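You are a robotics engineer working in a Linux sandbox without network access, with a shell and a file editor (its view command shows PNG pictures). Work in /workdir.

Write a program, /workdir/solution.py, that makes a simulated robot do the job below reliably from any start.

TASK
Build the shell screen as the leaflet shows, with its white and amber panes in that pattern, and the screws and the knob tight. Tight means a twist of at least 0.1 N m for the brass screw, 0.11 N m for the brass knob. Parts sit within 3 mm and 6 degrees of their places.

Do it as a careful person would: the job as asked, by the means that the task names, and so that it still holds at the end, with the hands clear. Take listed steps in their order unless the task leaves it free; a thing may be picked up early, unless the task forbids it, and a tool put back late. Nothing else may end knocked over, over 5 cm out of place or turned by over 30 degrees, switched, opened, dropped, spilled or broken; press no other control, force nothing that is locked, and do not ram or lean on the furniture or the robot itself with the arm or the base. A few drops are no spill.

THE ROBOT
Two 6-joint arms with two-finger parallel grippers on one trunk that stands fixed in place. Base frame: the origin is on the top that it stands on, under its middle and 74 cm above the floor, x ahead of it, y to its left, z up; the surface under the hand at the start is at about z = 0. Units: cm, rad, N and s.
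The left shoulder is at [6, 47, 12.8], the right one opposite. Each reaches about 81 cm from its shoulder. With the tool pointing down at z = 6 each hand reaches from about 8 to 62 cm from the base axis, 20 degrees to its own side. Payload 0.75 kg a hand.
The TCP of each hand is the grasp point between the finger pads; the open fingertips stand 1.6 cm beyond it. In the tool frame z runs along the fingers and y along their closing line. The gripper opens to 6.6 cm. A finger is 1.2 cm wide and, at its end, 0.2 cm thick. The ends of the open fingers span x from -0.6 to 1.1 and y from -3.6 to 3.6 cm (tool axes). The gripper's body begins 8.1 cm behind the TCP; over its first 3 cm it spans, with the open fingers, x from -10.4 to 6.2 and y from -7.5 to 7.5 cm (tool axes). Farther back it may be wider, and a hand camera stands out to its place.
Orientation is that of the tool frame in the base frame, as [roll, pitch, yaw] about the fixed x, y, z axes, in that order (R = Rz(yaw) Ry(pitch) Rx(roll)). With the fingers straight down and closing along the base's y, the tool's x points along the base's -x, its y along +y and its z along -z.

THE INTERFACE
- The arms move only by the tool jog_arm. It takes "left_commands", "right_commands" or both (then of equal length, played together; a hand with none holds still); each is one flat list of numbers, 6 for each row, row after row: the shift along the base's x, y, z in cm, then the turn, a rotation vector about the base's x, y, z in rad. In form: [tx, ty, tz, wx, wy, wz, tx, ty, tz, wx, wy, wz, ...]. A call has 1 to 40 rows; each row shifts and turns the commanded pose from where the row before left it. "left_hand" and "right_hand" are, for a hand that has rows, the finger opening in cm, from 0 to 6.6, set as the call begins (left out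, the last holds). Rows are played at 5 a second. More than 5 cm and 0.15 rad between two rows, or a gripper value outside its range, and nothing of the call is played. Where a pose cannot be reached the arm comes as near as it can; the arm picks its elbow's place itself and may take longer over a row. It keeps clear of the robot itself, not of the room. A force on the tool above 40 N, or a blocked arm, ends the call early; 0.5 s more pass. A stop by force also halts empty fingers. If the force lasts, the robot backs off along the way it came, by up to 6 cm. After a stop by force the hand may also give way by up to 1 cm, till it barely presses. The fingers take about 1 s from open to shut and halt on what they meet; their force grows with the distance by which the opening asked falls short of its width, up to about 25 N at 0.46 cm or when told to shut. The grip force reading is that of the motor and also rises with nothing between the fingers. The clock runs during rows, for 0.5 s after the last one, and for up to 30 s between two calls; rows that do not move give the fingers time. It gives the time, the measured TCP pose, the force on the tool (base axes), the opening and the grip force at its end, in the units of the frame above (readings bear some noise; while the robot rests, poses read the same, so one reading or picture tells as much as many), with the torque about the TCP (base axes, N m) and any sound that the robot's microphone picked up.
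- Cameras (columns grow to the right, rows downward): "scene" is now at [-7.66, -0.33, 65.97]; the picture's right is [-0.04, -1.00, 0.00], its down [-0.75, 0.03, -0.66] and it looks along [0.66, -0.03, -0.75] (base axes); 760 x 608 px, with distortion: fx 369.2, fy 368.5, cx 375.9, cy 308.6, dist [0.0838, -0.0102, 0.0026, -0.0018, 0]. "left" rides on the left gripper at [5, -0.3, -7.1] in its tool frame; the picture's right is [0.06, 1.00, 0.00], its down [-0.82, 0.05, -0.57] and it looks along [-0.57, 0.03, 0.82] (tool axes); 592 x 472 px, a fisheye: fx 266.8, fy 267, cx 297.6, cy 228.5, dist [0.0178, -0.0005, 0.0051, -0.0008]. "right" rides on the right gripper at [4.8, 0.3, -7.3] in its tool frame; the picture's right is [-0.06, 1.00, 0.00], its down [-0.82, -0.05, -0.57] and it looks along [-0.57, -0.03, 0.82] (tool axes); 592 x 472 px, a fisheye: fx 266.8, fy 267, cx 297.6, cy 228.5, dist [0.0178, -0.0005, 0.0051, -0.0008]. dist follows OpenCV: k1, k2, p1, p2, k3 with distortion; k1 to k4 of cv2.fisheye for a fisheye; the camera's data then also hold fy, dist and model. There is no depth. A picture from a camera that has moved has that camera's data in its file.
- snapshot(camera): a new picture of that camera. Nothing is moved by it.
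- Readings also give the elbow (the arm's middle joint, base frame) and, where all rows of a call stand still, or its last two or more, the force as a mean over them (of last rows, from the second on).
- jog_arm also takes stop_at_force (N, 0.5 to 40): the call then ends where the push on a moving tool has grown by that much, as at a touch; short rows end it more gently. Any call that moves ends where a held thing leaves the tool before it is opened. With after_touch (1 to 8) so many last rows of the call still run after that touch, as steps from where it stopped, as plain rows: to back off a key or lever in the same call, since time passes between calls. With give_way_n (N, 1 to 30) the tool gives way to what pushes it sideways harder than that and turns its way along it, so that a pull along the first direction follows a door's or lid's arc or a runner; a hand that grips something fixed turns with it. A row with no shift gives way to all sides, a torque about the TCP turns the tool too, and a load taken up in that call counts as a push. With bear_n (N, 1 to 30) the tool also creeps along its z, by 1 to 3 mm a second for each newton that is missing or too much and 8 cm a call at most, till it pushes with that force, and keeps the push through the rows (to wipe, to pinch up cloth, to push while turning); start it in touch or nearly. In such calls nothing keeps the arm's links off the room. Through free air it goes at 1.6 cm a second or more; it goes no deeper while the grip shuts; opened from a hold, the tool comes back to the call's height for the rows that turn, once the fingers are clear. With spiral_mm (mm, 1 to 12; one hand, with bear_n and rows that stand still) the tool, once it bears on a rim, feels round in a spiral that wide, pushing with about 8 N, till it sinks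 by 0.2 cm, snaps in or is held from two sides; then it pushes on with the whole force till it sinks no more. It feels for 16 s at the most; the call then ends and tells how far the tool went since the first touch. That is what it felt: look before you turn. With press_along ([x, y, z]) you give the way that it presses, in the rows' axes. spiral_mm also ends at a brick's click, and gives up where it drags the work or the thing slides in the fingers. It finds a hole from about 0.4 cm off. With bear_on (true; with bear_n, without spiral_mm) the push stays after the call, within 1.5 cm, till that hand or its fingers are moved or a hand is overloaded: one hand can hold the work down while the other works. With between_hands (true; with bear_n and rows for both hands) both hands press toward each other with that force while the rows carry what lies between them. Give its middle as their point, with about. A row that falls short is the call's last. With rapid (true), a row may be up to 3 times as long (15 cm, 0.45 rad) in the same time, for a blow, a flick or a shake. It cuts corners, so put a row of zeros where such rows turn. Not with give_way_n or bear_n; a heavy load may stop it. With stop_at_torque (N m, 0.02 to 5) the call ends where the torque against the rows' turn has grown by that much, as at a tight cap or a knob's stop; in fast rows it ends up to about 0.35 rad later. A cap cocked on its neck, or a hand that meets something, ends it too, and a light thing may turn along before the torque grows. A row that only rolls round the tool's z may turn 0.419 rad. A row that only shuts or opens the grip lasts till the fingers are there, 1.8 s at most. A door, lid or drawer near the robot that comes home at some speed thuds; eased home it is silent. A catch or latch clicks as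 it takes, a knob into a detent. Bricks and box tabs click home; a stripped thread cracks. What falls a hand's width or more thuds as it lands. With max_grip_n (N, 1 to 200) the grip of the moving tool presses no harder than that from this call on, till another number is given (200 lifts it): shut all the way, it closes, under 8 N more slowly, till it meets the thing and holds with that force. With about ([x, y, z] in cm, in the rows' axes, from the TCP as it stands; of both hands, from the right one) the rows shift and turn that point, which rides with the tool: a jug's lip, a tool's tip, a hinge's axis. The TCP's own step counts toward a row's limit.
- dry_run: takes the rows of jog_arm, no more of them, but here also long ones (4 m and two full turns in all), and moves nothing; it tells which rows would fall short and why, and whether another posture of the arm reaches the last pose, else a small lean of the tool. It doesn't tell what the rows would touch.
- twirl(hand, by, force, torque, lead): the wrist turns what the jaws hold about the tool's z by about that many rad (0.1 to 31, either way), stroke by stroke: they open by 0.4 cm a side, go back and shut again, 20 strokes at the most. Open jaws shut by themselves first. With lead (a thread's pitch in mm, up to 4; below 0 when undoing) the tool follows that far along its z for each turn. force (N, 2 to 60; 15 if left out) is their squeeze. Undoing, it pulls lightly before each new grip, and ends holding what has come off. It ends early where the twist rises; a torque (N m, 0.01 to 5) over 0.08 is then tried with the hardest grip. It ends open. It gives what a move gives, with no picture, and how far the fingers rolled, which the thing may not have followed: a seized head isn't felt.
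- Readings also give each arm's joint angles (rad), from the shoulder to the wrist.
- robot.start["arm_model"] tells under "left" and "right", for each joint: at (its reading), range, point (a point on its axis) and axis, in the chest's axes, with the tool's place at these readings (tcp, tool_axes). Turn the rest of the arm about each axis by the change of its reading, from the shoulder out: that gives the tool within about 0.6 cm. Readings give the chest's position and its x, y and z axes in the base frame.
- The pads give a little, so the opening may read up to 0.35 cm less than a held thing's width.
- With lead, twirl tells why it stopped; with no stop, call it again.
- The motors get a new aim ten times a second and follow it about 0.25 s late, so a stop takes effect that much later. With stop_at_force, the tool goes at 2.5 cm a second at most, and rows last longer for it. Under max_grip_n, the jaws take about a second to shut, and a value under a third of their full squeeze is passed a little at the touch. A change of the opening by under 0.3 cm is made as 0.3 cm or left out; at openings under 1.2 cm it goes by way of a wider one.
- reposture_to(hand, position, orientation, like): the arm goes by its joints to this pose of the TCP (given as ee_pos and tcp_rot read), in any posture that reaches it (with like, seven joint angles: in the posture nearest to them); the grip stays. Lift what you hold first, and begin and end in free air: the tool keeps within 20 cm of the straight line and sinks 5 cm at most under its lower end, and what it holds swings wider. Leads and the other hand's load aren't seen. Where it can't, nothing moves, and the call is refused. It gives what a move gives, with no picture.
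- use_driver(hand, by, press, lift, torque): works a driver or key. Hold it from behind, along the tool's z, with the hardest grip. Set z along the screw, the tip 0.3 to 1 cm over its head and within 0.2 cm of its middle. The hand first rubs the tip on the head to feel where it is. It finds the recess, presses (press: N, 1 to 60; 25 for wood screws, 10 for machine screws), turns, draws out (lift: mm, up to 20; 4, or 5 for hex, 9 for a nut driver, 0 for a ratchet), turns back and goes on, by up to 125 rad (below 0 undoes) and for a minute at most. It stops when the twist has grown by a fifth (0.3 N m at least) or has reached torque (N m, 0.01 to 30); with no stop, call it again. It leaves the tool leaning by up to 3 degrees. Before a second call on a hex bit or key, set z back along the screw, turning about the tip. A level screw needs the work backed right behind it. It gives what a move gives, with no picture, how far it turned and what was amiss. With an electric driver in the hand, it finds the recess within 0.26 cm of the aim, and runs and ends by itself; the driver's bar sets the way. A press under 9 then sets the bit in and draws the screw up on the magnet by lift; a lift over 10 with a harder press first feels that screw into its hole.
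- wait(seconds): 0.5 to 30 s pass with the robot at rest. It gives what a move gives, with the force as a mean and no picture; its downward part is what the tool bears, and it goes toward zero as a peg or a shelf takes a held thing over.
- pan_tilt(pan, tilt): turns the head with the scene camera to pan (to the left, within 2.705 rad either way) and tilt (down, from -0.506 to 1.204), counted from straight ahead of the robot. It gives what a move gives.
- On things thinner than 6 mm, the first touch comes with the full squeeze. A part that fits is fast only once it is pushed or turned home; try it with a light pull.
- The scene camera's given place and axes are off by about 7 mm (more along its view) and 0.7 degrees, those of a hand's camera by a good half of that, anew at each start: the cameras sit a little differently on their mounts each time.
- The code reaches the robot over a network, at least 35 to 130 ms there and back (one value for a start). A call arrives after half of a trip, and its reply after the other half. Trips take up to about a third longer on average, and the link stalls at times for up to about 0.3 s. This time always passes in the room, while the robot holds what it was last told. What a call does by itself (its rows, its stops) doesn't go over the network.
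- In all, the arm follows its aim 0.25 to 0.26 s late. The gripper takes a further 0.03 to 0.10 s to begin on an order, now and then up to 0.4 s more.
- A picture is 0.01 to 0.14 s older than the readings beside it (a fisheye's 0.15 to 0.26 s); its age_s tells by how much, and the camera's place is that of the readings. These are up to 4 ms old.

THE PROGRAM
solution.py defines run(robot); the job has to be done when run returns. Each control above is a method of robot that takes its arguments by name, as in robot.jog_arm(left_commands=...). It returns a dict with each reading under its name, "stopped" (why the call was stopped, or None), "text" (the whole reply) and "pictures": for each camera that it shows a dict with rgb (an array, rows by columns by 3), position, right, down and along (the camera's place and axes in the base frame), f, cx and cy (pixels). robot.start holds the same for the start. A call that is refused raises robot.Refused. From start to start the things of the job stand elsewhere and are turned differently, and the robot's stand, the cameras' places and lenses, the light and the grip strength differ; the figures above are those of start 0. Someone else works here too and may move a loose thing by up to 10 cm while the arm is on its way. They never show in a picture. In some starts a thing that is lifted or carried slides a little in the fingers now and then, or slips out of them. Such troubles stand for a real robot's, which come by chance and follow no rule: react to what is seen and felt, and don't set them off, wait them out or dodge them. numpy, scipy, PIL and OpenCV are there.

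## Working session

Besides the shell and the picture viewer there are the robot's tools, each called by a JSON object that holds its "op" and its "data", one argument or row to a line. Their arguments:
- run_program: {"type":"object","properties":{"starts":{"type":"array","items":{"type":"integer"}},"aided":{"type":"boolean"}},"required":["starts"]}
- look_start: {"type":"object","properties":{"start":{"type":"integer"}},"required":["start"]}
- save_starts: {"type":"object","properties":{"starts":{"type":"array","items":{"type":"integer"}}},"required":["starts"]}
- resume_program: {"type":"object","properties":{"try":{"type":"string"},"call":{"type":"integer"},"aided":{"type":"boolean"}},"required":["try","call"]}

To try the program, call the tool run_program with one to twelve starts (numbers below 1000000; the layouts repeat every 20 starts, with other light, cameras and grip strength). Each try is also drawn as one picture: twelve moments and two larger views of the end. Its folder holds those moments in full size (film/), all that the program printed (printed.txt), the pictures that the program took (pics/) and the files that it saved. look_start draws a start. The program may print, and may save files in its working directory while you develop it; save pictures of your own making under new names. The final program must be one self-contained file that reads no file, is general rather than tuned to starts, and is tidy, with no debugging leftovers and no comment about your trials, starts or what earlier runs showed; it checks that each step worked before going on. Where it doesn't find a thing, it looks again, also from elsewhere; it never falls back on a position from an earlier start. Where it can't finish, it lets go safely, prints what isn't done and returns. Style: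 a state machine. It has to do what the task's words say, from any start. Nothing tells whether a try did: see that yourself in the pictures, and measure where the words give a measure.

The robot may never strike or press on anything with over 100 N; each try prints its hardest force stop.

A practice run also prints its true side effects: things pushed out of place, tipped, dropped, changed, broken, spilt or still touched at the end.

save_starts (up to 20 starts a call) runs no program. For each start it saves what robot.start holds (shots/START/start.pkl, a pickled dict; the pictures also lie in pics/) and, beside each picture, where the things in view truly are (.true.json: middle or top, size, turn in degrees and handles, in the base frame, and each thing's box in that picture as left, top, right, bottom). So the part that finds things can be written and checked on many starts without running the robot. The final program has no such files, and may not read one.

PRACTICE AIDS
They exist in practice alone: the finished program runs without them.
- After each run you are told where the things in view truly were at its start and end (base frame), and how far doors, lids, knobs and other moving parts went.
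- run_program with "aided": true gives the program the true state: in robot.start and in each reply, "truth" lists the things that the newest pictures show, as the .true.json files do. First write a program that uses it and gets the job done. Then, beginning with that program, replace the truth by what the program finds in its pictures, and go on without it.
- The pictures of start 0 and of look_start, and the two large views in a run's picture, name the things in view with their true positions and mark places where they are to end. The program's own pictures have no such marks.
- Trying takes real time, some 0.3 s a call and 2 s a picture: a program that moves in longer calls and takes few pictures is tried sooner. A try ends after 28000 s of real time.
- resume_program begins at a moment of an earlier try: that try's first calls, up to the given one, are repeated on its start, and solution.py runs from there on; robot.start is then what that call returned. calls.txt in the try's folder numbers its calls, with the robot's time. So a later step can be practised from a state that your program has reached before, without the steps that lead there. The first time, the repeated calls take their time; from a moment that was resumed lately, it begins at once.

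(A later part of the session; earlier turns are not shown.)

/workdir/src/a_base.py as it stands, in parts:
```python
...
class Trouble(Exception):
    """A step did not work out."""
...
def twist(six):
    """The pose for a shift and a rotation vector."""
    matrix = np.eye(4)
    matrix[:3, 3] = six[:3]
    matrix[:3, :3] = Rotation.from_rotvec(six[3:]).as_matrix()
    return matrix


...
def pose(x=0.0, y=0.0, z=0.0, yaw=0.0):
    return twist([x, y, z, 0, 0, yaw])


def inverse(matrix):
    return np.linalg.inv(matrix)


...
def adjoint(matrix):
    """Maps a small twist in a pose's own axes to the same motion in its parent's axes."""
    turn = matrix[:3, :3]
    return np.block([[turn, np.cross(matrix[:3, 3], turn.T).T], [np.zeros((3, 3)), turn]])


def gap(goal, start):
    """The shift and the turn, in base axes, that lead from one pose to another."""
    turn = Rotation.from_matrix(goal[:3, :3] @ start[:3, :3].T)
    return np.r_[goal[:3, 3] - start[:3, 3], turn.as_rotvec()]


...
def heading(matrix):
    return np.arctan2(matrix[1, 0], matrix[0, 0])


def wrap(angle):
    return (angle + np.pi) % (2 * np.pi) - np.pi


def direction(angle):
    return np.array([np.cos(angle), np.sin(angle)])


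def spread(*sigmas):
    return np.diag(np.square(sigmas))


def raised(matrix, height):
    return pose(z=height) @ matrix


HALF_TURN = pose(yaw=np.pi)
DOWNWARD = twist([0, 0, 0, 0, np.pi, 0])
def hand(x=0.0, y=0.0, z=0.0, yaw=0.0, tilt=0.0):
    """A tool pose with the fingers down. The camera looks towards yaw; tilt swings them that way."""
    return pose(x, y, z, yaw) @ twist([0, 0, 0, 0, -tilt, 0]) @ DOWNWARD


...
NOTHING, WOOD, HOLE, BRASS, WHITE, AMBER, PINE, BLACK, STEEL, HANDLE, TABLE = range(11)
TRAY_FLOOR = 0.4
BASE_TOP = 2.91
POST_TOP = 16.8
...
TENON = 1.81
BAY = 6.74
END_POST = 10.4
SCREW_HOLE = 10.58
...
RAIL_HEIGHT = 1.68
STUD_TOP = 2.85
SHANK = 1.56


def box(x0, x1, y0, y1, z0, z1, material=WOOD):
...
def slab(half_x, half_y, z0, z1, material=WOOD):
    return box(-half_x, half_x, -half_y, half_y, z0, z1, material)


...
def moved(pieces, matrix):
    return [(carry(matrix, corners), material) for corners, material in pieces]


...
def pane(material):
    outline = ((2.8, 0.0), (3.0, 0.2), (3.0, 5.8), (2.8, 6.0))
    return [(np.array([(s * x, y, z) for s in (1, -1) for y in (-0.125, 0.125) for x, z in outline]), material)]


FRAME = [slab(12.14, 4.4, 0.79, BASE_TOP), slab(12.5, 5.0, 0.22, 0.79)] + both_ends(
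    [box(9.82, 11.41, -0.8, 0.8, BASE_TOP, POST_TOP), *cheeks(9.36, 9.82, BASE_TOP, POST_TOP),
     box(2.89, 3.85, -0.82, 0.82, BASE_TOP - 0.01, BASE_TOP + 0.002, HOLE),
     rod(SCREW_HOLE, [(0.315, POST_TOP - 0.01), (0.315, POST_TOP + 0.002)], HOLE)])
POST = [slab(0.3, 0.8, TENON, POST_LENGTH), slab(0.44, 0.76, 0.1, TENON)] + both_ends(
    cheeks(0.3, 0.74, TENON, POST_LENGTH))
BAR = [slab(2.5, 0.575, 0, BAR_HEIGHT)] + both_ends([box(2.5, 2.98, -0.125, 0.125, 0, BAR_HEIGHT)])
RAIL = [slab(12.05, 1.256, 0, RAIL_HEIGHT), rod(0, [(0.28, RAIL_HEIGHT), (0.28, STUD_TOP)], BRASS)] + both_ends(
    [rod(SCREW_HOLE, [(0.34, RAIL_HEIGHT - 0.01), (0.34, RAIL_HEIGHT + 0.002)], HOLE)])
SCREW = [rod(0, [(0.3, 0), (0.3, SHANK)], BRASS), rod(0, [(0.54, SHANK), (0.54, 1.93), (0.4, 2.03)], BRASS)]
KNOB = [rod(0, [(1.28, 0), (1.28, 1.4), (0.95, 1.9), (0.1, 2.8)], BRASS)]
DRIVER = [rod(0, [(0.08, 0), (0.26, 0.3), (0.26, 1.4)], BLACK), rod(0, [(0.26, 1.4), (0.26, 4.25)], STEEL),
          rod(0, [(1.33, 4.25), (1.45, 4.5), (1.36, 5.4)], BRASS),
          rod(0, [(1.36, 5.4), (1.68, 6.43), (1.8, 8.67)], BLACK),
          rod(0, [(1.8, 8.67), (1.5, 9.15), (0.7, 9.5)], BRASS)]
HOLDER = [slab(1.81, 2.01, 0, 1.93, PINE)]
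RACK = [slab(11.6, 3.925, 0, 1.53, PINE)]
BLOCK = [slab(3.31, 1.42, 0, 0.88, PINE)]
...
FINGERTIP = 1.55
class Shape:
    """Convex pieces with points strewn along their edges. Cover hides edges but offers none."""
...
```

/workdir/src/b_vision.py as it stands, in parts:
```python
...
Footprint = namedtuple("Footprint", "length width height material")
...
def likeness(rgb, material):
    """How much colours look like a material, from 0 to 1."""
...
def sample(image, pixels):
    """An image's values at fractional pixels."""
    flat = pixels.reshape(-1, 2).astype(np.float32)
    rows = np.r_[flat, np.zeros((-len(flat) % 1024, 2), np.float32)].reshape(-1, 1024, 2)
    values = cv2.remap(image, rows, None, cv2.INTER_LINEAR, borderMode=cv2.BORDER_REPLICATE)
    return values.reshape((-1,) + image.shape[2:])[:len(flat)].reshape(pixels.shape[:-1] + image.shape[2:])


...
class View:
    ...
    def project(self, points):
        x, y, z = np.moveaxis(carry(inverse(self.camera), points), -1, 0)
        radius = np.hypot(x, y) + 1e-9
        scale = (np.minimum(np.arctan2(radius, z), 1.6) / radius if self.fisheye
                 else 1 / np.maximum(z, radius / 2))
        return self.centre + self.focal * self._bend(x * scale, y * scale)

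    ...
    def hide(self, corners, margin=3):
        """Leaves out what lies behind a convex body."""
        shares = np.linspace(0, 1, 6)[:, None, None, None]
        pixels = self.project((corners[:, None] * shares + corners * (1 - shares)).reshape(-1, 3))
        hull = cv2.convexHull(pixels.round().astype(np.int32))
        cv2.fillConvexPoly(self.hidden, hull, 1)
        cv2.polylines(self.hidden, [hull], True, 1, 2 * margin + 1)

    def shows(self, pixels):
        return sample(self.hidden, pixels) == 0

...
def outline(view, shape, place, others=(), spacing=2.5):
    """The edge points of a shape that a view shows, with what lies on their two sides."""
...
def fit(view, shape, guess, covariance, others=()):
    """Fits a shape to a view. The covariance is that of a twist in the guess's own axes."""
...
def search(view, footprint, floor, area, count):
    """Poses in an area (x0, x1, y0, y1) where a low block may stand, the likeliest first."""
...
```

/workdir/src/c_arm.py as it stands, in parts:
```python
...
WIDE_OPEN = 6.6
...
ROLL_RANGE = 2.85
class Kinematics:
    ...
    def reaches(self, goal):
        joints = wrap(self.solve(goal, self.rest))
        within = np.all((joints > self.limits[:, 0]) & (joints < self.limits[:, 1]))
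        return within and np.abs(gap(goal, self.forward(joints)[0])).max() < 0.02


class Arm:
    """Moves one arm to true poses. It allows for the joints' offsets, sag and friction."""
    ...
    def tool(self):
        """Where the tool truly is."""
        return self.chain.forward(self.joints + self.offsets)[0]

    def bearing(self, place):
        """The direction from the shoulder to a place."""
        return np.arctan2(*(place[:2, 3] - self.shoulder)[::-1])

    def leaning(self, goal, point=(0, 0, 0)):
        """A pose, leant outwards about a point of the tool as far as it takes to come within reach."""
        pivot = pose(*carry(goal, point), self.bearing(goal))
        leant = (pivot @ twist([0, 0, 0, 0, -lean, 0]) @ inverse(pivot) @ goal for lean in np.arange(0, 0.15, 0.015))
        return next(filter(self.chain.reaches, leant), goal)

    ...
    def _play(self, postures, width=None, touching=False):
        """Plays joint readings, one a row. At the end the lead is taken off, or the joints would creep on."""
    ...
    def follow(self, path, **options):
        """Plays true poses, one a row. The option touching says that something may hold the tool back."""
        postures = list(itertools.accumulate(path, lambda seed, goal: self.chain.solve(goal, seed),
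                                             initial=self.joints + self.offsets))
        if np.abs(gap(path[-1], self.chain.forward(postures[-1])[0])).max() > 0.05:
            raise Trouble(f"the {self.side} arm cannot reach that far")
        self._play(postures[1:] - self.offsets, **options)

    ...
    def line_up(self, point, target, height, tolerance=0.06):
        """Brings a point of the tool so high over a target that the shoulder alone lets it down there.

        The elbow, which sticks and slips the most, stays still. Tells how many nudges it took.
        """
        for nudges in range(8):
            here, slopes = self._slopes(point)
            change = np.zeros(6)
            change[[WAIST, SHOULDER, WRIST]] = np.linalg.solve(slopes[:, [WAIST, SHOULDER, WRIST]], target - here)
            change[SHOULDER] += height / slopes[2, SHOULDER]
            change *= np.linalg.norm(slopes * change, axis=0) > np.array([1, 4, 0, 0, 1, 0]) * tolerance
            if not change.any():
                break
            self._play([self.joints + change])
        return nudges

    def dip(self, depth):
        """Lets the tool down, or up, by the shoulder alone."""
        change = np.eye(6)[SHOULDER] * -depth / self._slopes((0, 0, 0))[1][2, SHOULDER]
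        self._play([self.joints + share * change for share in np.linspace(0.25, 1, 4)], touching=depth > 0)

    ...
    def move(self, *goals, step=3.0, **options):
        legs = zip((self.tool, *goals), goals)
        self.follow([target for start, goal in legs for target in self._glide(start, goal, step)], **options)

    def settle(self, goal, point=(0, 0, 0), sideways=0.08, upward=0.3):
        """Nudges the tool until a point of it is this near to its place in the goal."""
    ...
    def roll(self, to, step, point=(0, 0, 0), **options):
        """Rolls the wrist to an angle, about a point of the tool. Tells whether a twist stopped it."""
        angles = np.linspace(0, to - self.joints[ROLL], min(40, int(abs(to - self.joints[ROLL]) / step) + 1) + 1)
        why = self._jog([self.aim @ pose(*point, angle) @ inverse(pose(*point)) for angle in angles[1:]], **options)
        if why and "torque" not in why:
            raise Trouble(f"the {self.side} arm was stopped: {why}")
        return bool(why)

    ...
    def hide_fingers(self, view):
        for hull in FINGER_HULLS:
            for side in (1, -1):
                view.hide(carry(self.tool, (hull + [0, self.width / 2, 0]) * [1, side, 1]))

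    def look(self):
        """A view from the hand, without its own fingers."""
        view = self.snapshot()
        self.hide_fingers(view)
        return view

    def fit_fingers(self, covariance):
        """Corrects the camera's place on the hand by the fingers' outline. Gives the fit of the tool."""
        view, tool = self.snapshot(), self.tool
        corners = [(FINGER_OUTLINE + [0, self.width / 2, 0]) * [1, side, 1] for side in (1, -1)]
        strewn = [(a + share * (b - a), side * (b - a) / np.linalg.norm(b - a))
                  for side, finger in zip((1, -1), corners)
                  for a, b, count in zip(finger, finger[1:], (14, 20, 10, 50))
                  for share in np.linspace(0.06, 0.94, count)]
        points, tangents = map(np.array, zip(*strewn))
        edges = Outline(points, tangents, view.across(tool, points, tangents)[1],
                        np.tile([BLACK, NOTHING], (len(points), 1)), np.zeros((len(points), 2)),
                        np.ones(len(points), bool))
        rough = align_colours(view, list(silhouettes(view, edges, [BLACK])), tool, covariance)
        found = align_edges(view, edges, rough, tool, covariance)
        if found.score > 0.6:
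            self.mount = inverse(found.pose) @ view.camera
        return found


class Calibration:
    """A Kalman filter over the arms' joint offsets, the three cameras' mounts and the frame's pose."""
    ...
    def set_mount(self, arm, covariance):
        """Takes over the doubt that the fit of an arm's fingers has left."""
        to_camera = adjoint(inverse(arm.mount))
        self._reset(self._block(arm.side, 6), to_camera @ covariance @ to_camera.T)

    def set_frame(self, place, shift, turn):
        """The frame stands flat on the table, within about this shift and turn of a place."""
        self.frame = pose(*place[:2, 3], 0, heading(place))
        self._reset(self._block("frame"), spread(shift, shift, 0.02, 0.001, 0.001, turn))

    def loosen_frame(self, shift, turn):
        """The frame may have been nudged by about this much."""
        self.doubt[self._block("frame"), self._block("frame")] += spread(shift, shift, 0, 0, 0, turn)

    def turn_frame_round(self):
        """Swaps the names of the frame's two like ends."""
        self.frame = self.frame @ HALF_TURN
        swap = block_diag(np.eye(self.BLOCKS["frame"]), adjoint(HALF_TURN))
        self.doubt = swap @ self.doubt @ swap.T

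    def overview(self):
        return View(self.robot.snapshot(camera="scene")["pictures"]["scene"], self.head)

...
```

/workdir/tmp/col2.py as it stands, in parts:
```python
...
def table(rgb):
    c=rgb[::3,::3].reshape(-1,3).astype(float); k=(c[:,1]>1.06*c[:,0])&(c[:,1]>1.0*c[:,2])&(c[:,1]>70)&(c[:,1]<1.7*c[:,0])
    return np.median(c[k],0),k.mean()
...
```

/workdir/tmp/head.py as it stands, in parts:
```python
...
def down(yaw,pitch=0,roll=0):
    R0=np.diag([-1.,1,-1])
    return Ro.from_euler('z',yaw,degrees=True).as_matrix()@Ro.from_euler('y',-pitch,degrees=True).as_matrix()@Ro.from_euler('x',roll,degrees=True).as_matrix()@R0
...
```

```bash
cd /workdir && cat > src/d_job.py <<'E'
# ---------------------------------------------------------------------------------------------
# The parts and the leaflet's steps
# ---------------------------------------------------------------------------------------------

# What a search looks for, its model (none for the part itself), and the places on it for parts.
Stand = namedtuple("Stand", "footprint pieces places")
# grip: the hand's pose at the part's place. thickness: the part's size between the fingers.
# entry: the height of its foot where it first meets the screen. twist: N m at which turning ends.
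# lying: the pose of its model at its place.
Kind = namedtuple("Kind", "name side pieces stand grip thickness entry twist lying", defaults=[None, np.eye(4)])
Step = namedtuple("Step", "kind seat")

RAIL_FOOT = 16.15
RAIL_TOP = RAIL_FOOT + RAIL_HEIGHT
PAD_MIDDLE = 0.35
HANDLE_MIDDLE = 6.9

ON_RACK = Stand(Footprint(23.2, 7.85, 1.5, PINE), RACK, [pose(x, 0, 0, np.pi / 2) for x in range(-10, 11, 4)])
ON_HOLDER = Stand(Footprint(3.7, 4, 1.9, PINE), HOLDER, [pose(z=0.08), pose(z=0.08, yaw=np.pi / 2)])
ON_BLOCK = Stand(Footprint(6.6, 2.8, 0.9, PINE), BLOCK, [pose(-1.745), pose(1.745)])

GROOVED_POST = Kind("post", "left", POST, ON_HOLDER, hand(PAD_MIDDLE, 0, 14.7), 1.6, BASE_TOP)
WHITE_PANE = Kind("white pane", "left", pane(WHITE), ON_RACK, hand(PAD_MIDDLE, 0, 6.4), 0.25, POST_TOP)
AMBER_PANE = WHITE_PANE._replace(name="amber pane", pieces=pane(AMBER))
CROSS_BAR = Kind("cross bar", "right", BAR, Stand(Footprint(5.4, 1.4, 1.55, WOOD), [], [pose()]),
                 hand(PAD_MIDDLE, 0, 2.1), 1.15, POST_TOP)
TOP_RAIL = Kind("top rail", "right", RAIL, Stand(Footprint(24.1, 2.5, 1.7, WOOD), [], [pose()]),
                hand(PAD_MIDDLE, 0, 2.05), 2.5, POST_TOP)
BRASS_SCREW = Kind("screw", "right", SCREW, ON_BLOCK, hand(0.1, 0, 3.0), 1.08, RAIL_TOP, 0.05)
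BRASS_KNOB = Kind("knob", "right", KNOB, Stand(Footprint(2.4, 2.4, 2.0, BRASS), [], [pose()]),
                  hand(0.1, 0, 2.0), 2.56, RAIL_FOOT + STUD_TOP, 0.14)
SCREWDRIVER = Kind("screwdriver", "right", DRIVER, Stand(Footprint(5.4, 3.2, 3.0, HANDLE), [], [pose(), HALF_TURN]),
                   hand(-0.1, 0, 1.85, np.pi), 3.3, RAIL_TOP + SCREW_HEAD, 0.16,
                   twist([HANDLE_MIDDLE, 0, 1.0, 0, 0.09 - np.pi / 2, 0]))


def across_bays(kinds, height):
    return [Step(kind, pose(x, 0, height)) for kind, x in zip(kinds, (-BAY, 0, BAY))]


LEAFLET = [Step(GROOVED_POST, pose(x, 0, BASE_TOP - TENON)) for x in (-BAY / 2, BAY / 2)]
LEAFLET += across_bays([WHITE_PANE, AMBER_PANE, WHITE_PANE], 2.93)
LEAFLET += across_bays([CROSS_BAR] * 3, 8.98)
LEAFLET += across_bays([AMBER_PANE, WHITE_PANE, AMBER_PANE], 10.55)
LEAFLET += [Step(TOP_RAIL, pose(z=RAIL_FOOT))]
LEAFLET += [Step(BRASS_SCREW, pose(x, 0, RAIL_TOP - SHANK)) for x in (-SCREW_HOLE, SCREW_HOLE)]
LEAFLET += [Step(SCREWDRIVER, pose(x, 0, SCREWDRIVER.entry, np.pi)) for x in (-SCREW_HOLE, SCREW_HOLE)]
LEAFLET += [Step(BRASS_KNOB, pose(z=RAIL_TOP))]


# ---------------------------------------------------------------------------------------------
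# The job
# ---------------------------------------------------------------------------------------------

State = Enum("State", "CALIBRATE PARK FIND GRASP STAND_UP CARRY INSERT FASTEN TIGHTEN STOW CHECK "
                      "RECOVER GIVE_UP FINISH DONE")

PATIENCE = 5
CLEAR_HEIGHT = 23.0
LOWEST_IN_BAY = 13.2
PIVOT_GRIP = 12
AIM_SHIFTS = [(0, 0)] * 2 + [0.1 * direction(k * 2.4) for k in range(6)]

# Where the frame may stand for the left arm, the best first: its near post's x and y, and its yaw.
BERTHS = [(12.8, 0, 0.28), (12.8, 0, 0.24), (12.8, 0, 0.2), (12.8, 2, 0.08), (12.8, 3.3, 0)]


def tow_path(frame, post, goal):
    """Poses of the frame as its end post (at x = post) is drawn to a point and the other end trails.

    A long tow keeps some pull on the frame, which takes the trailing end away from the trays.
    """
    path, point, yaw = [frame], carry(frame, (post, 0, 0))[:2], heading(frame)
    outward = np.pi * (post < 0)
    while (distance := np.linalg.norm(goal - point)) > 0.05:
        off_axis = wrap(np.arctan2(*(goal - point)[::-1]) - yaw - outward)
        if distance > 13:
            off_axis = np.clip(off_axis, -1.3, 1.3)
        point = point + min(0.8, distance) * direction(yaw + outward + off_axis)
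        yaw += min(0.8, distance) * np.sin(off_axis) / (2 * END_POST)
        path.append(pose(*point, 0, yaw) @ pose(-post))
    return path


def swing_of(held):
    """The angle between a held screwdriver and the fingers."""
    return np.arctan2(-held[0, 2], -held[2, 2])


def swung(held, swing):
    """A held screwdriver's pose once it has pivoted between the pads to this angle."""
    pivot = pose(*carry(held, (0, 0, HANDLE_MIDDLE)))
    return pivot @ twist([0, 0, 0, 0, swing - swing_of(held), 0]) @ inverse(pivot) @ held


class Job:
    """The state machine. Each state's method does its work and gives the next state.

    A setback leads by RECOVER and PARK to the stage that the present step has reached.
    """

    def __init__(self, robot):
        self.robot = robot
        self.arms = {side: Arm(robot, side) for side in ("left", "right")}
        self.world = Calibration(robot, self.arms)
        self.screen = Shape(FRAME)
        self.berths = {}
        self.done = 0
        self.stage = State.CALIBRATE
        self.setbacks = 0
        self.place = None
        self.stands = []
        self.held = None
        self.driver_home = None

    def run(self, state=State.CALIBRATE):
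        while state is not State.DONE:
            try:
                state = getattr(self, state.name.lower())()
            except (Trouble, self.robot.Refused) as trouble:
                print(f"{state.name}: {trouble}")
                self.setbacks += 1
                if state is State.GIVE_UP:
                    state = State.FINISH
                elif state is State.FINISH:
                    state = State.DONE
                else:
                    state = State.RECOVER if self.setbacks <= PATIENCE else State.GIVE_UP

    @property
    def step(self):
        return LEAFLET[min(self.done, len(LEAFLET) - 1)]

    @property
    def kind(self):
        return self.step.kind

    @property
    def arm(self):
        return self.arms[self.kind.side]

    @property
    def helper(self):
        return next(arm for arm in self.arms.values() if arm is not self.arm)

    @property
    def seat(self):
        return self.world.frame @ self.step.seat

    def reach_stage(self, stage):
        self.stage = stage
        return stage

    def count_step(self):
        """The present step is done: the model of the screen grows by its part."""
        self.done += 1
        self.setbacks = 0
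        built = [piece for kind, seat in LEAFLET[:self.done] if kind is not SCREWDRIVER
                 for piece in moved(kind.pieces, seat)]
        self.screen = Shape(FRAME + [piece for piece in built if piece[1] == WOOD],
                            [piece for piece in built if piece[1] != WOOD])
        self.stage = State.FIND if self.held is None else State.CARRY

    # ----- Ways through the room

    def travel(self, arm, goal, height=CLEAR_HEIGHT, **options):
        """Up, across and down."""
        ends = [raised(end, max(0, height - end[2, 3])) for end in (arm.tool, goal)]
        arm.move(*map(arm.leaning, ends), goal, **options)

    def withdraw(self, arm):
        """Parks an arm, with what it holds, out of the other's way and out of the head's view."""
        rest, height = hand(22, 31 * arm.sign, 26, -0.6 * arm.sign), CLEAR_HEIGHT
        if arm is self.arm and self.held is not None:
            height = max(self.kind.entry + 1.6 + self.held[2, 3], 20)
            rest = hand(15, 20 * arm.sign, height)
        if np.linalg.norm(gap(rest, arm.tool)[:3]) > 2:
            self.travel(arm, rest, height)

    def surveys(self, arm, places):
        """Views of the table, each with the arm that took it: from the head, then from a hand."""
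        yield self.world.overview(), None
        for x, y in places:
            self.travel(arm, hand(x, y * arm.sign, 26, 0, 0.1), width=WIDE_OPEN)
            yield arm.look(), arm

    # ----- The frame

    def find_frame(self):
        last = self.world.frame
        for view, arm in self.surveys(self.helper, [(16, 8), (24, 14)]):
            for guess in [last, *search(view, Footprint(24.5, 9.2, 2.9, WOOD), 0, (8, 52, -24, 24), 2)]:
                turned = np.cos(heading(guess) - heading(last)) < 0
                self.world.set_frame(guess @ HALF_TURN if turned else guess, 0.5, 0.04)
                if self.world.sight_frame(view, self.screen, arm):
                    return
        self.world.set_frame(last, 0.5, 0.04)
        raise Trouble("the frame is not to be seen")

    def sight_frame(self, arm):
        if not self.world.sight_frame(arm.look(), self.screen, arm):
            raise Trouble("the frame is not where it was")

    def choose_berths(self, view):
        """For each arm, the best berth whose outer edge is bare table."""
        for corners, _ in FRAME:
            view.hide(carry(self.world.frame, corners))
        for arm in self.arms.values():
            berths = [pose(x, y * arm.sign, 0, yaw * arm.sign) @ pose(END_POST) for x, y, yaw in BERTHS]
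            edge = np.linspace((-4, 5.6 * arm.sign, 0), (12.8, 5.6 * arm.sign, 0), 30)
            pixels = view.project(np.array([carry(berth, edge) for berth in berths]))
            blocked = (view.shows(pixels) * (sample(likeness(view.rgb, TABLE), pixels) < 0.5)).sum(1)
            self.berths[arm.side] = berths[np.argmin(np.maximum(blocked, 1))]

    def calibrate(self):
        """Finds each camera's place on its hand, then the joints' offsets from views of the frame."""
        self.world = Calibration(self.robot, self.arms)
        for arm in self.arms.values():
            self.travel(arm, hand(10, 22 * arm.sign, 6, 0, -0.4))
            covariance = spread(0.35, 0.35, 0.35, 0.008, 0.008, 0.008)
            for width in (WIDE_OPEN, 2):
                arm.grip(width)
                covariance = arm.fit_fingers(covariance)
            self.world.set_mount(arm, covariance)
            self.withdraw(arm)
        self.find_frame()
        for arm in self.arms.values():
            frame = self.world.frame
            for turn, distance, tilt, height in ((0.5, 18, 0.45, 22), (0, 12, 0.1, 23), (-0.5, 18, 0.3, 27)):
                yaw = arm.bearing(frame) + turn * arm.sign
                arm.move(hand(*(frame[:2, 3] - distance * direction(yaw)), height, yaw, tilt), width=WIDE_OPEN)
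                self.sight_frame(arm)
            self.withdraw(arm)
        view = self.world.overview()
        if not self.world.sight_frame(view, self.screen):
            raise Trouble("the frame has moved")
        self.choose_berths(view)
        ends = carry(self.world.frame, [(-END_POST, 0, 0), (END_POST, 0, 0)])[:, :2]
        if np.linalg.norm(ends - BERTHS[0][:2], axis=1).argmin():
            self.world.turn_frame_round()
        self.stage = State.FIND
        return State.PARK

    def tow_reach(self, way, arm, *poses):
        """As much of the frame's way as an arm can go with all these poses (in the frame's axes) in reach."""
        return list(itertools.takewhile(lambda frame: all(arm.chain.reaches(frame @ each) for each in poses), way))

    def tow(self, post, goal):
        """Draws the end post at x = post towards a point, with the arm and the grip that get farthest."""
        railed = any(kind is TOP_RAIL for kind, _ in LEAFLET[:self.done])
        height, thickness = (RAIL_TOP + 0.1, TOP_RAIL.thickness) if railed else (POST_TOP - 2.3, 1.6)
        arms = [self.helper, self.arm] if self.held is None else [self.helper]
        plans = [(arm, hand(post, 0, height, 0, tilt), hand(post - 15 * tilt, 0, height + 5.5, 0, 1.6 * tilt))
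                 for tilt in (0, 0.15, 0.3) for arm in arms]
        way = tow_path(self.world.frame, post, goal)
        arm, grip, over = max(plans, key=lambda plan: len(self.tow_reach(way, *plan)))
        self.withdraw(self.helper if arm is self.arm else self.arm)
        self.travel(arm, self.world.frame @ over, height + 5.5, width=5)
        self.sight_frame(arm)
        way = [frame @ grip for frame in self.tow_reach(tow_path(self.world.frame, post, goal), arm, grip, over)]
        if not way:
            raise Trouble("the frame is out of reach")
        arm.move(raised(way[0], 1.5), way[0])
        arm.settle(way[0], sideways=0.15)
        arm.grip(0)
        if abs(arm.width - thickness) > 0.4:
            raise Trouble("the fingers missed the frame")
        arm.follow(way, touching=True)
        arm.move(pose(*0.7 * gap(way[-1], arm.tool)[:2]) @ way[-1], step=0.5, touching=True)
        self.world.set_frame(arm.tool @ inverse(grip), 0.6, 0.06)
        arm.grip(5)
        arm.move(self.world.frame @ over)
        self.sight_frame(arm)
        self.withdraw(arm)

    def park(self):
        """Brings the frame close, with its far end on the side of the arm that is to work."""
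        for tolerance in np.linspace(0.8, 2, 7) + (self.kind.twist is not None):
            ends = [carry(frame, [(-END_POST, 0, 0), (END_POST, 0, 0)])[:, :2]
                    for frame in (self.world.frame, self.berths[self.arm.side])]
            (near, far), (near_goal, far_goal) = ends
            far_goal = near + 2 * END_POST * (far_goal - near) / np.linalg.norm(far_goal - near)
            if np.linalg.norm(near - near_goal) > tolerance + 0.2:
                self.tow(-END_POST, near_goal)
            elif np.linalg.norm(far - far_goal) > tolerance:
                self.tow(END_POST, far_goal)
            else:
                return self.stage
        raise Trouble("the frame would not go where the arms reach it")

    # ----- Fetching a part

    def facing(self, place):
        """A part's place, turned as far as its shape allows towards a straight wrist."""
        off = wrap(heading(place @ self.kind.grip @ DOWNWARD) - self.arm.bearing(place))
        if self.kind is SCREWDRIVER:
            return place @ pose(yaw=np.clip(off, -ROLL_RANGE, ROLL_RANGE) - off)
        return place @ pose(yaw=(0 if self.kind.twist else wrap(2 * off) / 2) - off)

    def over_place(self, place, height=0.0):
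        """The hand's pose for a grasp of the part at a place, or that much over it."""
        return self.arm.leaning(raised(self.facing(place) @ self.kind.grip, height))

    def candidates(self, view):
        """Where a view shows parts of the wanted kind, each with its stand, in the order to take them."""
        stand, shape = self.kind.stand, Shape(moved(self.kind.pieces, self.kind.lying))
        for corners, _ in (slab(12.5, 5, 0, BASE_TOP), slab(12.1, 1.3, 0, 21)):
            view.hide(carry(self.world.frame, corners))
        area = (6, 56, *sorted((2 * self.arm.sign, 56 * self.arm.sign)))
        found = []
        for rough in search(view, stand.footprint, TRAY_FLOOR, area, 5):
            stands, covariance = [], spread(0.4, 0.4, 0.1, 0.01, 0.01, min(0.2, 1.2 / stand.footprint.length))
            if stand.pieces:
                rough = fit(view, Shape(stand.pieces), rough, spread(0.4, 0.4, 0.1, 0.01, 0.01, 0.06)).pose
                stands, covariance = [(Shape(stand.pieces), rough)], spread(0.2, 0.2, 0.05, 0.01, 0.01, 0.04)
            fits = [fit(view, shape, rough @ place, covariance, stands) for place in stand.places]
            found += [(each, stands) for each in fits if each.score > 0.4]
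        found.sort(key=lambda each: -each[0].score)
        if self.kind is GROOVED_POST:
            found.sort(key=lambda each: (each[0].score < 0.6, round(each[0].pose[0, 3] / 5)))
        return [(each.pose, stands) for each, stands in found[:4]]

    def sight_place(self, shift, turn):
        """Fits the stand and then the part from the hand over them. Tells whether the part is there."""
        view, rise = self.arm.look(), 0.2
        if self.stands:
            (shape, place), = self.stands
            found = fit(view, shape, place, spread(shift, shift, rise, 0.005, 0.005, 0.02))
            if found.score > 0.4:
                self.place, self.stands = found.pose @ inverse(place) @ self.place, [(shape, found.pose)]
                shift, rise = 0.2, 0.04
        found = fit(view, Shape(moved(self.kind.pieces, self.kind.lying)), self.place,
                    spread(shift, shift, rise, 0.01, 0.01, turn), self.stands)
        self.place = pose(*found.pose[:3, 3], heading(found.pose))
        return found.score > 0.5

    def find(self):
        for view, _ in self.surveys(self.arm, [(20, 30), (28, 38), (26, 20)]):
            for self.place, self.stands in self.candidates(view):
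                self.travel(self.arm, self.over_place(self.place, 6), width=min(self.kind.thickness + 3, WIDE_OPEN))
                if self.sight_place(0.4, 0.08):
                    return State.GRASP
        raise Trouble(f"no {self.kind.name} is to be found")

    def gripping(self):
        return max(0.05, self.kind.thickness - 0.5) < self.arm.width < self.kind.thickness + 0.25

    def slip_doubt(self):
        """How a part may have shifted in the fingers, as a covariance in its own axes."""
        to_part = adjoint(inverse(self.held) @ pose(z=1))
        return to_part @ spread(0.12, 0.03, 0.03 if self.kind is BRASS_SCREW else 0.1, 0.015, 0.03, 0.01) @ to_part.T

    def sight_held(self, view, doubt):
        """Fits the part in the fingers. Gives the doubt that is left, or None if it is not seen."""
        found = fit(view, Shape(self.kind.pieces), self.arm.tool @ self.held, doubt, [(self.screen, self.world.frame)])
        if found.score < 0.45:
            return None
        self.held = inverse(self.arm.tool) @ found.pose
        return found.covariance + spread(0.03, 0.03, 0.08, 0.002, 0.002, 0.004)

    def find_held(self, view):
        """Fits the part in its own hand's view, however far it has slid. Gives the doubt that is left."""
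        for widening in (1, 12):
            if (doubt := self.sight_held(view, widening * self.slip_doubt())) is not None:
                return doubt
        raise Trouble(f"the {self.kind.name} is not as it was in the fingers")

    def grasp(self):
        arm, kind = self.arm, self.kind
        arm.move(self.over_place(self.place, 3), width=kind.thickness + 2)
        if not self.sight_place(0.2, 0.03):
            raise Trouble(f"the {kind.name} is gone")
        goal = self.over_place(self.place)
        arm.move(raised(goal, 0.8), step=1)
        arm.move(goal, step=0.6)
        arm.settle(goal, sideways=0.1, upward=0.15)
        taken = inverse(self.facing(self.place)) @ arm.tool
        taken[1, 3] = 0
        arm.grip(0)
        if not self.gripping():
            raise Trouble(f"the fingers missed the {kind.name}")
        self.held = inverse(taken) @ kind.lying
        self.stage = State.CARRY
        if kind is SCREWDRIVER:
            self.stage = State.STAND_UP
            self.driver_home = self.place if self.driver_home is None else self.driver_home
        arm.move(raised(arm.tool, 4), step=1)
        self.find_held(arm.look())
        return self.stage

    # ----- Fitting a part

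    def over_seat(self, height, shift=(0, 0)):
        """The hand's pose that has the part's foot at a height over its seat. Round parts go straight down."""
        place, foot = self.seat @ pose(*shift, height - self.step.seat[2, 3]), self.held[:3, 3]
        return self.arm.leaning(place @ (DOWNWARD @ pose(*-foot) if self.kind.twist else inverse(self.held)), foot)

    def foot(self):
        """The height of the held part's foot."""
        return (self.arm.tool @ self.held)[2, 3] - self.world.frame[2, 3]

    def watch(self, height):
        """Puts the idle hand where it sees the screen from the side, about the seat and this height."""
        sign, along = self.helper.sign, np.clip(self.step.seat[0, 3], -BAY, BAY)
        height = max(13, height + (10 if self.kind.twist else 6))
        goal = self.world.frame @ hand(along, 16 * sign, height, -sign * np.pi / 2, 0.65)
        if np.linalg.norm(gap(goal, self.helper.tool)[:3]) > 1:
            self.helper.move(goal, width=WIDE_OPEN)

    def sight_both(self):
        """Finds the screen and the held part in the views of both hands."""
        self.world.loosen_frame(0.05, 0.004)
        seen, doubt = False, None
        for arm in (self.arm, self.helper):
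            view = arm.look()
            self.arm.hide_fingers(view)
            part = (Shape(self.kind.pieces), self.arm.tool @ self.held)
            seen |= self.world.sight_frame(view, self.screen, arm, [part])
            doubt = self.find_held(view) if arm is self.arm else self.sight_held(view, doubt)
        if not seen:
            raise Trouble("the frame is not where it was")

    def carry(self):
        arm, kind = self.arm, self.kind
        self.watch(kind.entry)
        hover = self.over_seat(kind.entry + 1.6)
        if kind is GROOVED_POST:
            self.travel(arm, self.over_seat(kind.entry + 1.6, (0, 8)), hover[2, 3])
            arm.move(hover)
        else:
            self.travel(arm, hover, hover[2, 3] + 0.8)
        self.sight_both()
        return State.TIGHTEN if kind is SCREWDRIVER else State.INSERT

    def aim(self, shift):
        """Lines the held part up just over its seat."""
        arm, entry = self.arm, self.kind.entry
        hover = self.over_seat(entry + 0.5, shift)
        if np.linalg.norm(gap(hover, arm.tool)[3:]) > 0.012 or self.foot() > entry + 1:
            arm.move(hover, step=0.6)
        for last in (False, True):
            foot = self.held[:3, 3]
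            arm.line_up(foot, carry(self.over_seat(entry, shift), foot), 0.5)
            if not last:
                self.sight_both()

    def let_go(self):
        self.held = None
        self.arm.grip(min(self.kind.thickness + 1.5, WIDE_OPEN))

    def insert(self):
        arm, kind, seat = self.arm, self.kind, self.step.seat[2, 3]
        for shift in AIM_SHIFTS:
            self.aim(shift)
            arm.dip(self.foot() - kind.entry + 0.7)
            self.sight_both()
            if self.foot() < kind.entry - 0.3:
                lowest = seat + 0.1 if kind.twist else max(seat - 0.6, LOWEST_IN_BAY - self.held[2, 3])
                arm.move(self.over_seat(lowest), step=0.4 if kind.twist else 0.8, touching=True)
                if self.foot() < max(seat + 0.95, lowest + 0.6):
                    break
            arm.dip(self.foot() - kind.entry - 0.5)
        else:
            raise Trouble(f"the {kind.name} would not go in")
        if kind.twist:
            return self.reach_stage(State.FASTEN)
        self.stage = State.CHECK
        self.let_go()
        arm.move(raised(arm.tool, max(3, 21 - arm.tool[2, 3])), step=1.5)
        return State.CHECK

    def fasten(self):
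        """Runs a screw or the knob down with the fingers, stroke by stroke, until the twist rises."""
        arm, kind = self.arm, self.kind
        self.withdraw(self.helper)
        if self.held is not None:
            arm.roll(ROLL_RANGE, 0.2)
            self.let_go()
        else:
            self.travel(arm, arm.leaning(self.seat @ kind.grip @ pose(z=-2)), width=kind.thickness + 1.5)
        for stroke in range(12):
            grip = raised(self.seat @ kind.grip, 0.3 + max(0, 0.3 - 0.08 * stroke))
            arm.roll(-ROLL_RANGE, 0.4)
            self.world.loosen_frame(0.1, 0.008)
            self.sight_frame(arm)
            seat = pose(*self.seat[:3, 3], heading(arm.tool @ DOWNWARD))
            grip = arm.leaning(raised(seat @ kind.grip, 0.3 + max(0, 0.3 - 0.08 * stroke)), (0, 0, FINGERTIP))
            arm.settle(grip, (0, 0, FINGERTIP), upward=0.1)
            arm.grip(0)
            if not self.gripping():
                raise Trouble(f"the fingers missed the {kind.name}")
            tight = all(arm.roll(ROLL_RANGE, pace, stop_at_torque=kind.twist) for pace in (0.2, 0.1))
            self.let_go()
            if tight:
                break
        else:
            if kind is BRASS_KNOB:
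                raise Trouble("the knob does not get tight")
        self.stage = State.CHECK
        arm.move(arm.leaning(raised(arm.tool, 3)), step=1.5)
        return State.CHECK

    def check(self):
        """Looks whether the part sits in its seat: at a round one from above, at others from the side."""
        kind, eye = self.kind, self.arm if self.kind.twist else self.helper
        if kind.twist:
            self.travel(eye, eye.leaning(self.seat @ kind.grip @ pose(z=-3.5)))
        else:
            self.withdraw(self.arm)
            self.watch(self.step.seat[2, 3] + 3)
        view = eye.look()
        self.world.loosen_frame(0.1, 0.008)
        if not self.world.sight_frame(view, self.screen, eye):
            raise Trouble("the frame is not where it was")
        found = fit(view, Shape(kind.pieces), self.seat, spread(0.1, 0.05, 0.4, 0.01, 0.02, 0.01),
                    [(self.screen, self.world.frame)])
        if found.score < 0.45:
            self.stage = State.FIND
            raise Trouble(f"the {kind.name} is not in its seat")
        if np.linalg.norm(gap(found.pose, self.seat)[:3]) > 0.3:
            raise Trouble(f"the {kind.name} is not quite home")
        self.withdraw(self.arm)
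        helper = self.helper
        self.count_step()
        if self.done == len(LEAFLET):
            return State.FINISH
        if self.arm is helper:
            self.withdraw(helper)
        return State.PARK

    # ----- The screwdriver

    def on_tip(self, spot, yaw, tilt, swing):
        """The hand's pose that has the screwdriver's tip on a spot, at this angle to the fingers."""
        turned = hand(yaw=yaw, tilt=tilt)
        return pose(*(spot - (turned @ swung(self.held, swing))[:3, 3])) @ turned

    def stand_up(self):
        """Sets the screwdriver on its tip and swings the hand up, so that it pivots in a light grip."""
        arm, spot = self.arm, self.driver_home[:3, 3]
        yaw, swing = arm.bearing(self.driver_home) + 1.65, swing_of(self.held)
        tilt = max(0, swing - 0.3)
        self.travel(arm, hand(*spot[:2], 13, yaw), 13)
        arm.move(*(self.on_tip(spot + [0, 0, height], yaw, tilt, swing) for height in (3, 1)))
        arm.grip(0, PIVOT_GRIP)
        arm.move(self.on_tip(spot - [0, 0, 0.3], yaw, tilt, swing), step=0.4, touching=True)
        for _ in range(6):
            pressed = np.r_[(arm.tool @ self.held)[:2, 3], spot[2] - 0.45]
            goal = max(0, min(tilt, swing) - 0.4)
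            stages = np.linspace((tilt, swing), (goal, goal), 10)
            arm.follow([self.on_tip(pressed, yaw, *stage) for stage in stages], touching=True)
            self.held = swung(self.held, goal)
            self.find_held(arm.look())
            tilt, swing = goal, swing_of(self.held)
            if abs(swing) < 0.02:
                break
        arm.grip(0)
        arm.move(raised(arm.tool, 3), step=1)
        self.find_held(arm.look())
        if abs(swing_of(self.held)) > 0.08:
            raise Trouble("the screwdriver does not stand straight in the fingers")
        return self.reach_stage(State.CARRY)

    def drive(self):
        """Presses the screwdriver down and turns it. Tells whether the screw stopped it."""
        self.arm.dip(self.foot() - self.kind.entry + 1)
        return self.arm.roll(ROLL_RANGE, 0.12, self.held[:3, 3], stop_at_torque=self.kind.twist)

    def tighten(self):
        for shift in AIM_SHIFTS:
            self.aim(shift)
            tight = self.drive() and self.drive()
            self.arm.dip(-1)
            if tight:
                break
        else:
            raise Trouble("the screw does not get tight")
        if LEAFLET[self.done + 1].kind is not SCREWDRIVER:
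            return self.reach_stage(State.STOW)
        self.count_step()
        return State.CARRY

    def lay_driver_down(self):
        """Sets the screwdriver's tip where it lay and lowers the handle, which pivots in a light grip."""
        arm, home = self.arm, self.facing(self.driver_home)
        grip = home @ self.kind.grip
        flat = inverse(grip) @ home @ self.kind.lying
        spot, yaw = carry(home, (HANDLE_MIDDLE, 0, 0)), heading(grip @ DOWNWARD)
        swing = swing_of(self.held)
        self.travel(arm, self.on_tip(spot + [0, 0, 3], yaw, 0, swing), RAIL_TOP + 10)
        arm.move(self.on_tip(spot + [0, 0, 0.8], yaw, 0, swing), step=1)
        arm.grip(0, PIVOT_GRIP)
        arm.move(self.on_tip(spot - [0, 0, 0.2], yaw, 0, swing), step=0.4, touching=True)
        arm.follow([self.on_tip(spot - [0, 0, 0.3 - sunk], yaw, 0, angle)
                    for angle, sunk in np.linspace((swing, 0), (swing_of(flat), 1.3), 24)], touching=True)
        self.let_go()
        arm.move(raised(arm.tool, 6), step=1)

    def stow(self):
        if self.held is not None:
            self.lay_driver_down()
        self.place, self.stands = self.driver_home, []
        self.sight_place(0.8, 0.2)
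        self.withdraw(self.arm)
        self.count_step()
        return State.PARK

    # ----- Setbacks and the end

    def recover(self):
        """Frees and withdraws both hands, keeping hold of a part that is still held, and finds the frame."""
        for arm in self.arms.values():
            if arm is self.arm and self.held is not None:
                arm.grip(0)
                if not self.gripping():
                    self.held = None
                    self.stage = State.FIND
                elif self.stage is State.FASTEN:
                    self.held = None
            if arm is not self.arm or self.held is None:
                arm.grip(min(arm.width + 1.5, WIDE_OPEN))
            self.withdraw(arm)
        if self.stage is State.CALIBRATE:
            return State.CALIBRATE
        self.find_frame()
        return State.PARK

    def give_up(self):
        """Says what is left and puts a held part back where it came from."""
        print("Not done:", ", ".join(kind.name for kind, _ in LEAFLET[self.done:]))
        if self.held is not None and self.kind is SCREWDRIVER:
            self.lay_driver_down()
        elif self.held is not None:
            goal = self.facing(self.place) @ inverse(self.held)
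            self.travel(self.arm, raised(goal, 3), self.kind.entry + 2.4 + self.held[2, 3])
            self.arm.move(raised(goal, 0.2), step=0.6, touching=True)
        return State.FINISH

    def finish(self):
        self.held = None
        for arm in self.arms.values():
            arm.grip(min(arm.width + 1.5, WIDE_OPEN))
            self.withdraw(arm)
        return State.DONE


def run(robot):
    Job(robot).run()
E
python3 - <<'E'
import re
p='/workdir/src/a_base.py'; s=open(p).read()
s=s.replace("SHANK = 1.56\n","SHANK = 1.56\nSCREW_HEAD = 0.47\n")
open(p,'w').write(s)
p='/workdir/src/c_arm.py'; s=open(p).read()
s=s.replace('''"""Corrects the camera's place on the hand by the fingers' outline. Gives the fit of the tool."""''','''"""Corrects the camera's place on the hand by the fingers' outline. Gives the doubt that is left."""''')
s=s.replace('''        if found.score > 0.6:
            self.mount = inverse(found.pose) @ view.camera
        return found
''','''        if found.score < 0.6:
            raise Trouble(f"the {self.side} camera does not make out its fingers")
        self.mount = inverse(found.pose) @ view.camera
        return found.covariance
''')
s=s.replace('''        The elbow, which sticks and slips the most, stays still. Tells how many nudges it took.
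        """
        for nudges in range(8):''','''        The elbow, which sticks and slips the most, stays still.
        """
        for _ in range(8):''')
s=s.replace('''            self._play([self.joints + change])
        return nudges
''','''            self._play([self.joints + change])
''')
open(p,'w').write(s)
E
grep -n "fingers\|fit_fingers" runs/017_start7/printed.txt runs/013_start3/printed.txt | head; sed -n 1,30p runs/017_start7/printed.txt | cut -c1-200
```

```text
   #1 right -> (22.00,-31.00,26.00|0.0,-0.0,34.4) err [-0.00 0.09 -0.02|-0.1 -0.4 -0.1] F [0.8, 1.6, 3.8] w 6.61 
   #2 left -> (20.00,12.00,24.00|0.0,-0.0,11.5) err [0.19 -0.02 -0.11|-0.1 0.5 -0.1] F [0.3, 1.5, -2.3] w 6.61 
RES (0.7, 1.0)
   #3 left -> (23.64,2.54,23.00|0.0,-0.0,11.5) err [-0.18 0.07 0.47|-0.6 -0.3 0.0] F [-0.1, 1.6, 0.9] w 6.61 
      want [-2.69  9.85  0.  ] got [ -2.02  23.97 -14.13  -0.35   9.58   1.94]
      want [ 0.   -5.43  0.  ] got [-0.77 -4.98  3.34  3.4  -5.91  1.87]
      want [-2.06  0.    2.69] got [-2.53 -1.52  4.86 -0.71  0.61 -3.67]
RES 3 [-0.11 -0.07  0.97] [ 0.03  0.04  0.31] [-0.01  0.22 -0.04] [ 0.83  0.4   0.38]
   #8 left -> (16.49,2.03,23.00|0.0,-0.0,11.5) err [-0.11 0.15 0.21|-0.3 0.0 0.1] F [-1.4, 9.2, -5.8] w 6.61 
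      want [-1.94  0.   -2.69] got [-3.75 -0.02 -6.31 -1.7  -3.72 -4.01]
      want [ 2.77  8.6   7.  ] got [ 3.28 20.81 -3.7  -0.98 16.07  0.15]
      want [ 0.   -9.82 -5.97] got [ -0.15 -12.16   0.34   0.57  -7.35  -1.07]
RES 3 [-0.12  0.11  0.71] [-0.01  0.02  0.6 ] [-0.05 -0.03 -0.2 ] [ 0.85  0.29 -0.08]
   #13 left -> (25.76,3.83,23.00|0.0,-0.0,11.5) err [-0.06 0.01 0.66|-0.9 -0.4 -0.1] F [0.4, -1.1, 0.7] w 6.61 
      want [  0.    13.84   3.87] got [-0.46 22.83  0.52 -1.62  5.23 -1.71]
      want [ 0.   -9.28 -2.18] got [ -0.31 -11.25  -0.52   0.58  -3.7    0.79]
      want [ 0.    0.    2.03] got [-0.47 -0.9  -6.71  1.75  9.04 -0.13]
      want [ 0.    7.38 -1.8 ] got [-1.   12.95  1.85  2.03 -5.91 -1.65]
      want [ 0.   -6.71  2.5 ] got [  1.44 -10.95   3.07  -2.5    0.93   2.  ]
RES 5 [ 0.05 -0.23  1.16] [-0.   -0.04  0.61] [-0.04  0.19 -0.3 ] [ 1.07  0.39 -0.2 ]
   #20 left -> (23.28,3.46,23.00|0.0,-0.0,11.5) err [0.03 0.14 0.67|-0.9 -0.4 -0.1] F [0.7, -1.4, 2.3] w 6.61 
      want [  1.82  14.29   4.07] got [  1.82  22.6    2.45   0.85   3.75   1.99]
      want [ 0.   -9.84 -2.47] got [ 0.23 -8.35 -0.65  0.03 -2.36  0.24]
RES 2 [ 0.08  0.04  1.17] [-0.04  0.01  0.45] [ 0.04 -0.16  0.04] [ 0.46  0.21 -0.14]
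   #24 left -> (22.52,3.87,23.00|0.0,-0.0,11.5) err [-0.09 -0.00 0.39|-0.5 -0.2 0.3] F [2.5, -6.6, 6.2] w 6.61 
      want [-1.69  8.44  0.  ] got [-2.22 17.52  2.73  0.43  2.29 -1.16]
      want [  0.   -10.88  -4.2 ] got [  1.1  -13.18   0.29  -1.22  -4.71  -0.08]
RES 2 [-0.04 -0.12  0.89] [ 0.03 -0.07  0.6 ] [ 0.02  0.08 -0.3 ] [ 0.91  0.3   0.32]
   #28 left -> (25.79,2.01,23.00|0.0,-0.0,11.5) err [-0.10 0.09 0.23|-0.2 -0.0 0.0] F [1.7, -5.3, 4.1] w 6.61 
RES 0 [-0.1   0.07  0.73] [-0.1   0.07  0.73] [-0.02  0.03 -0.23] [ 1.04  0.51  0.15]
```

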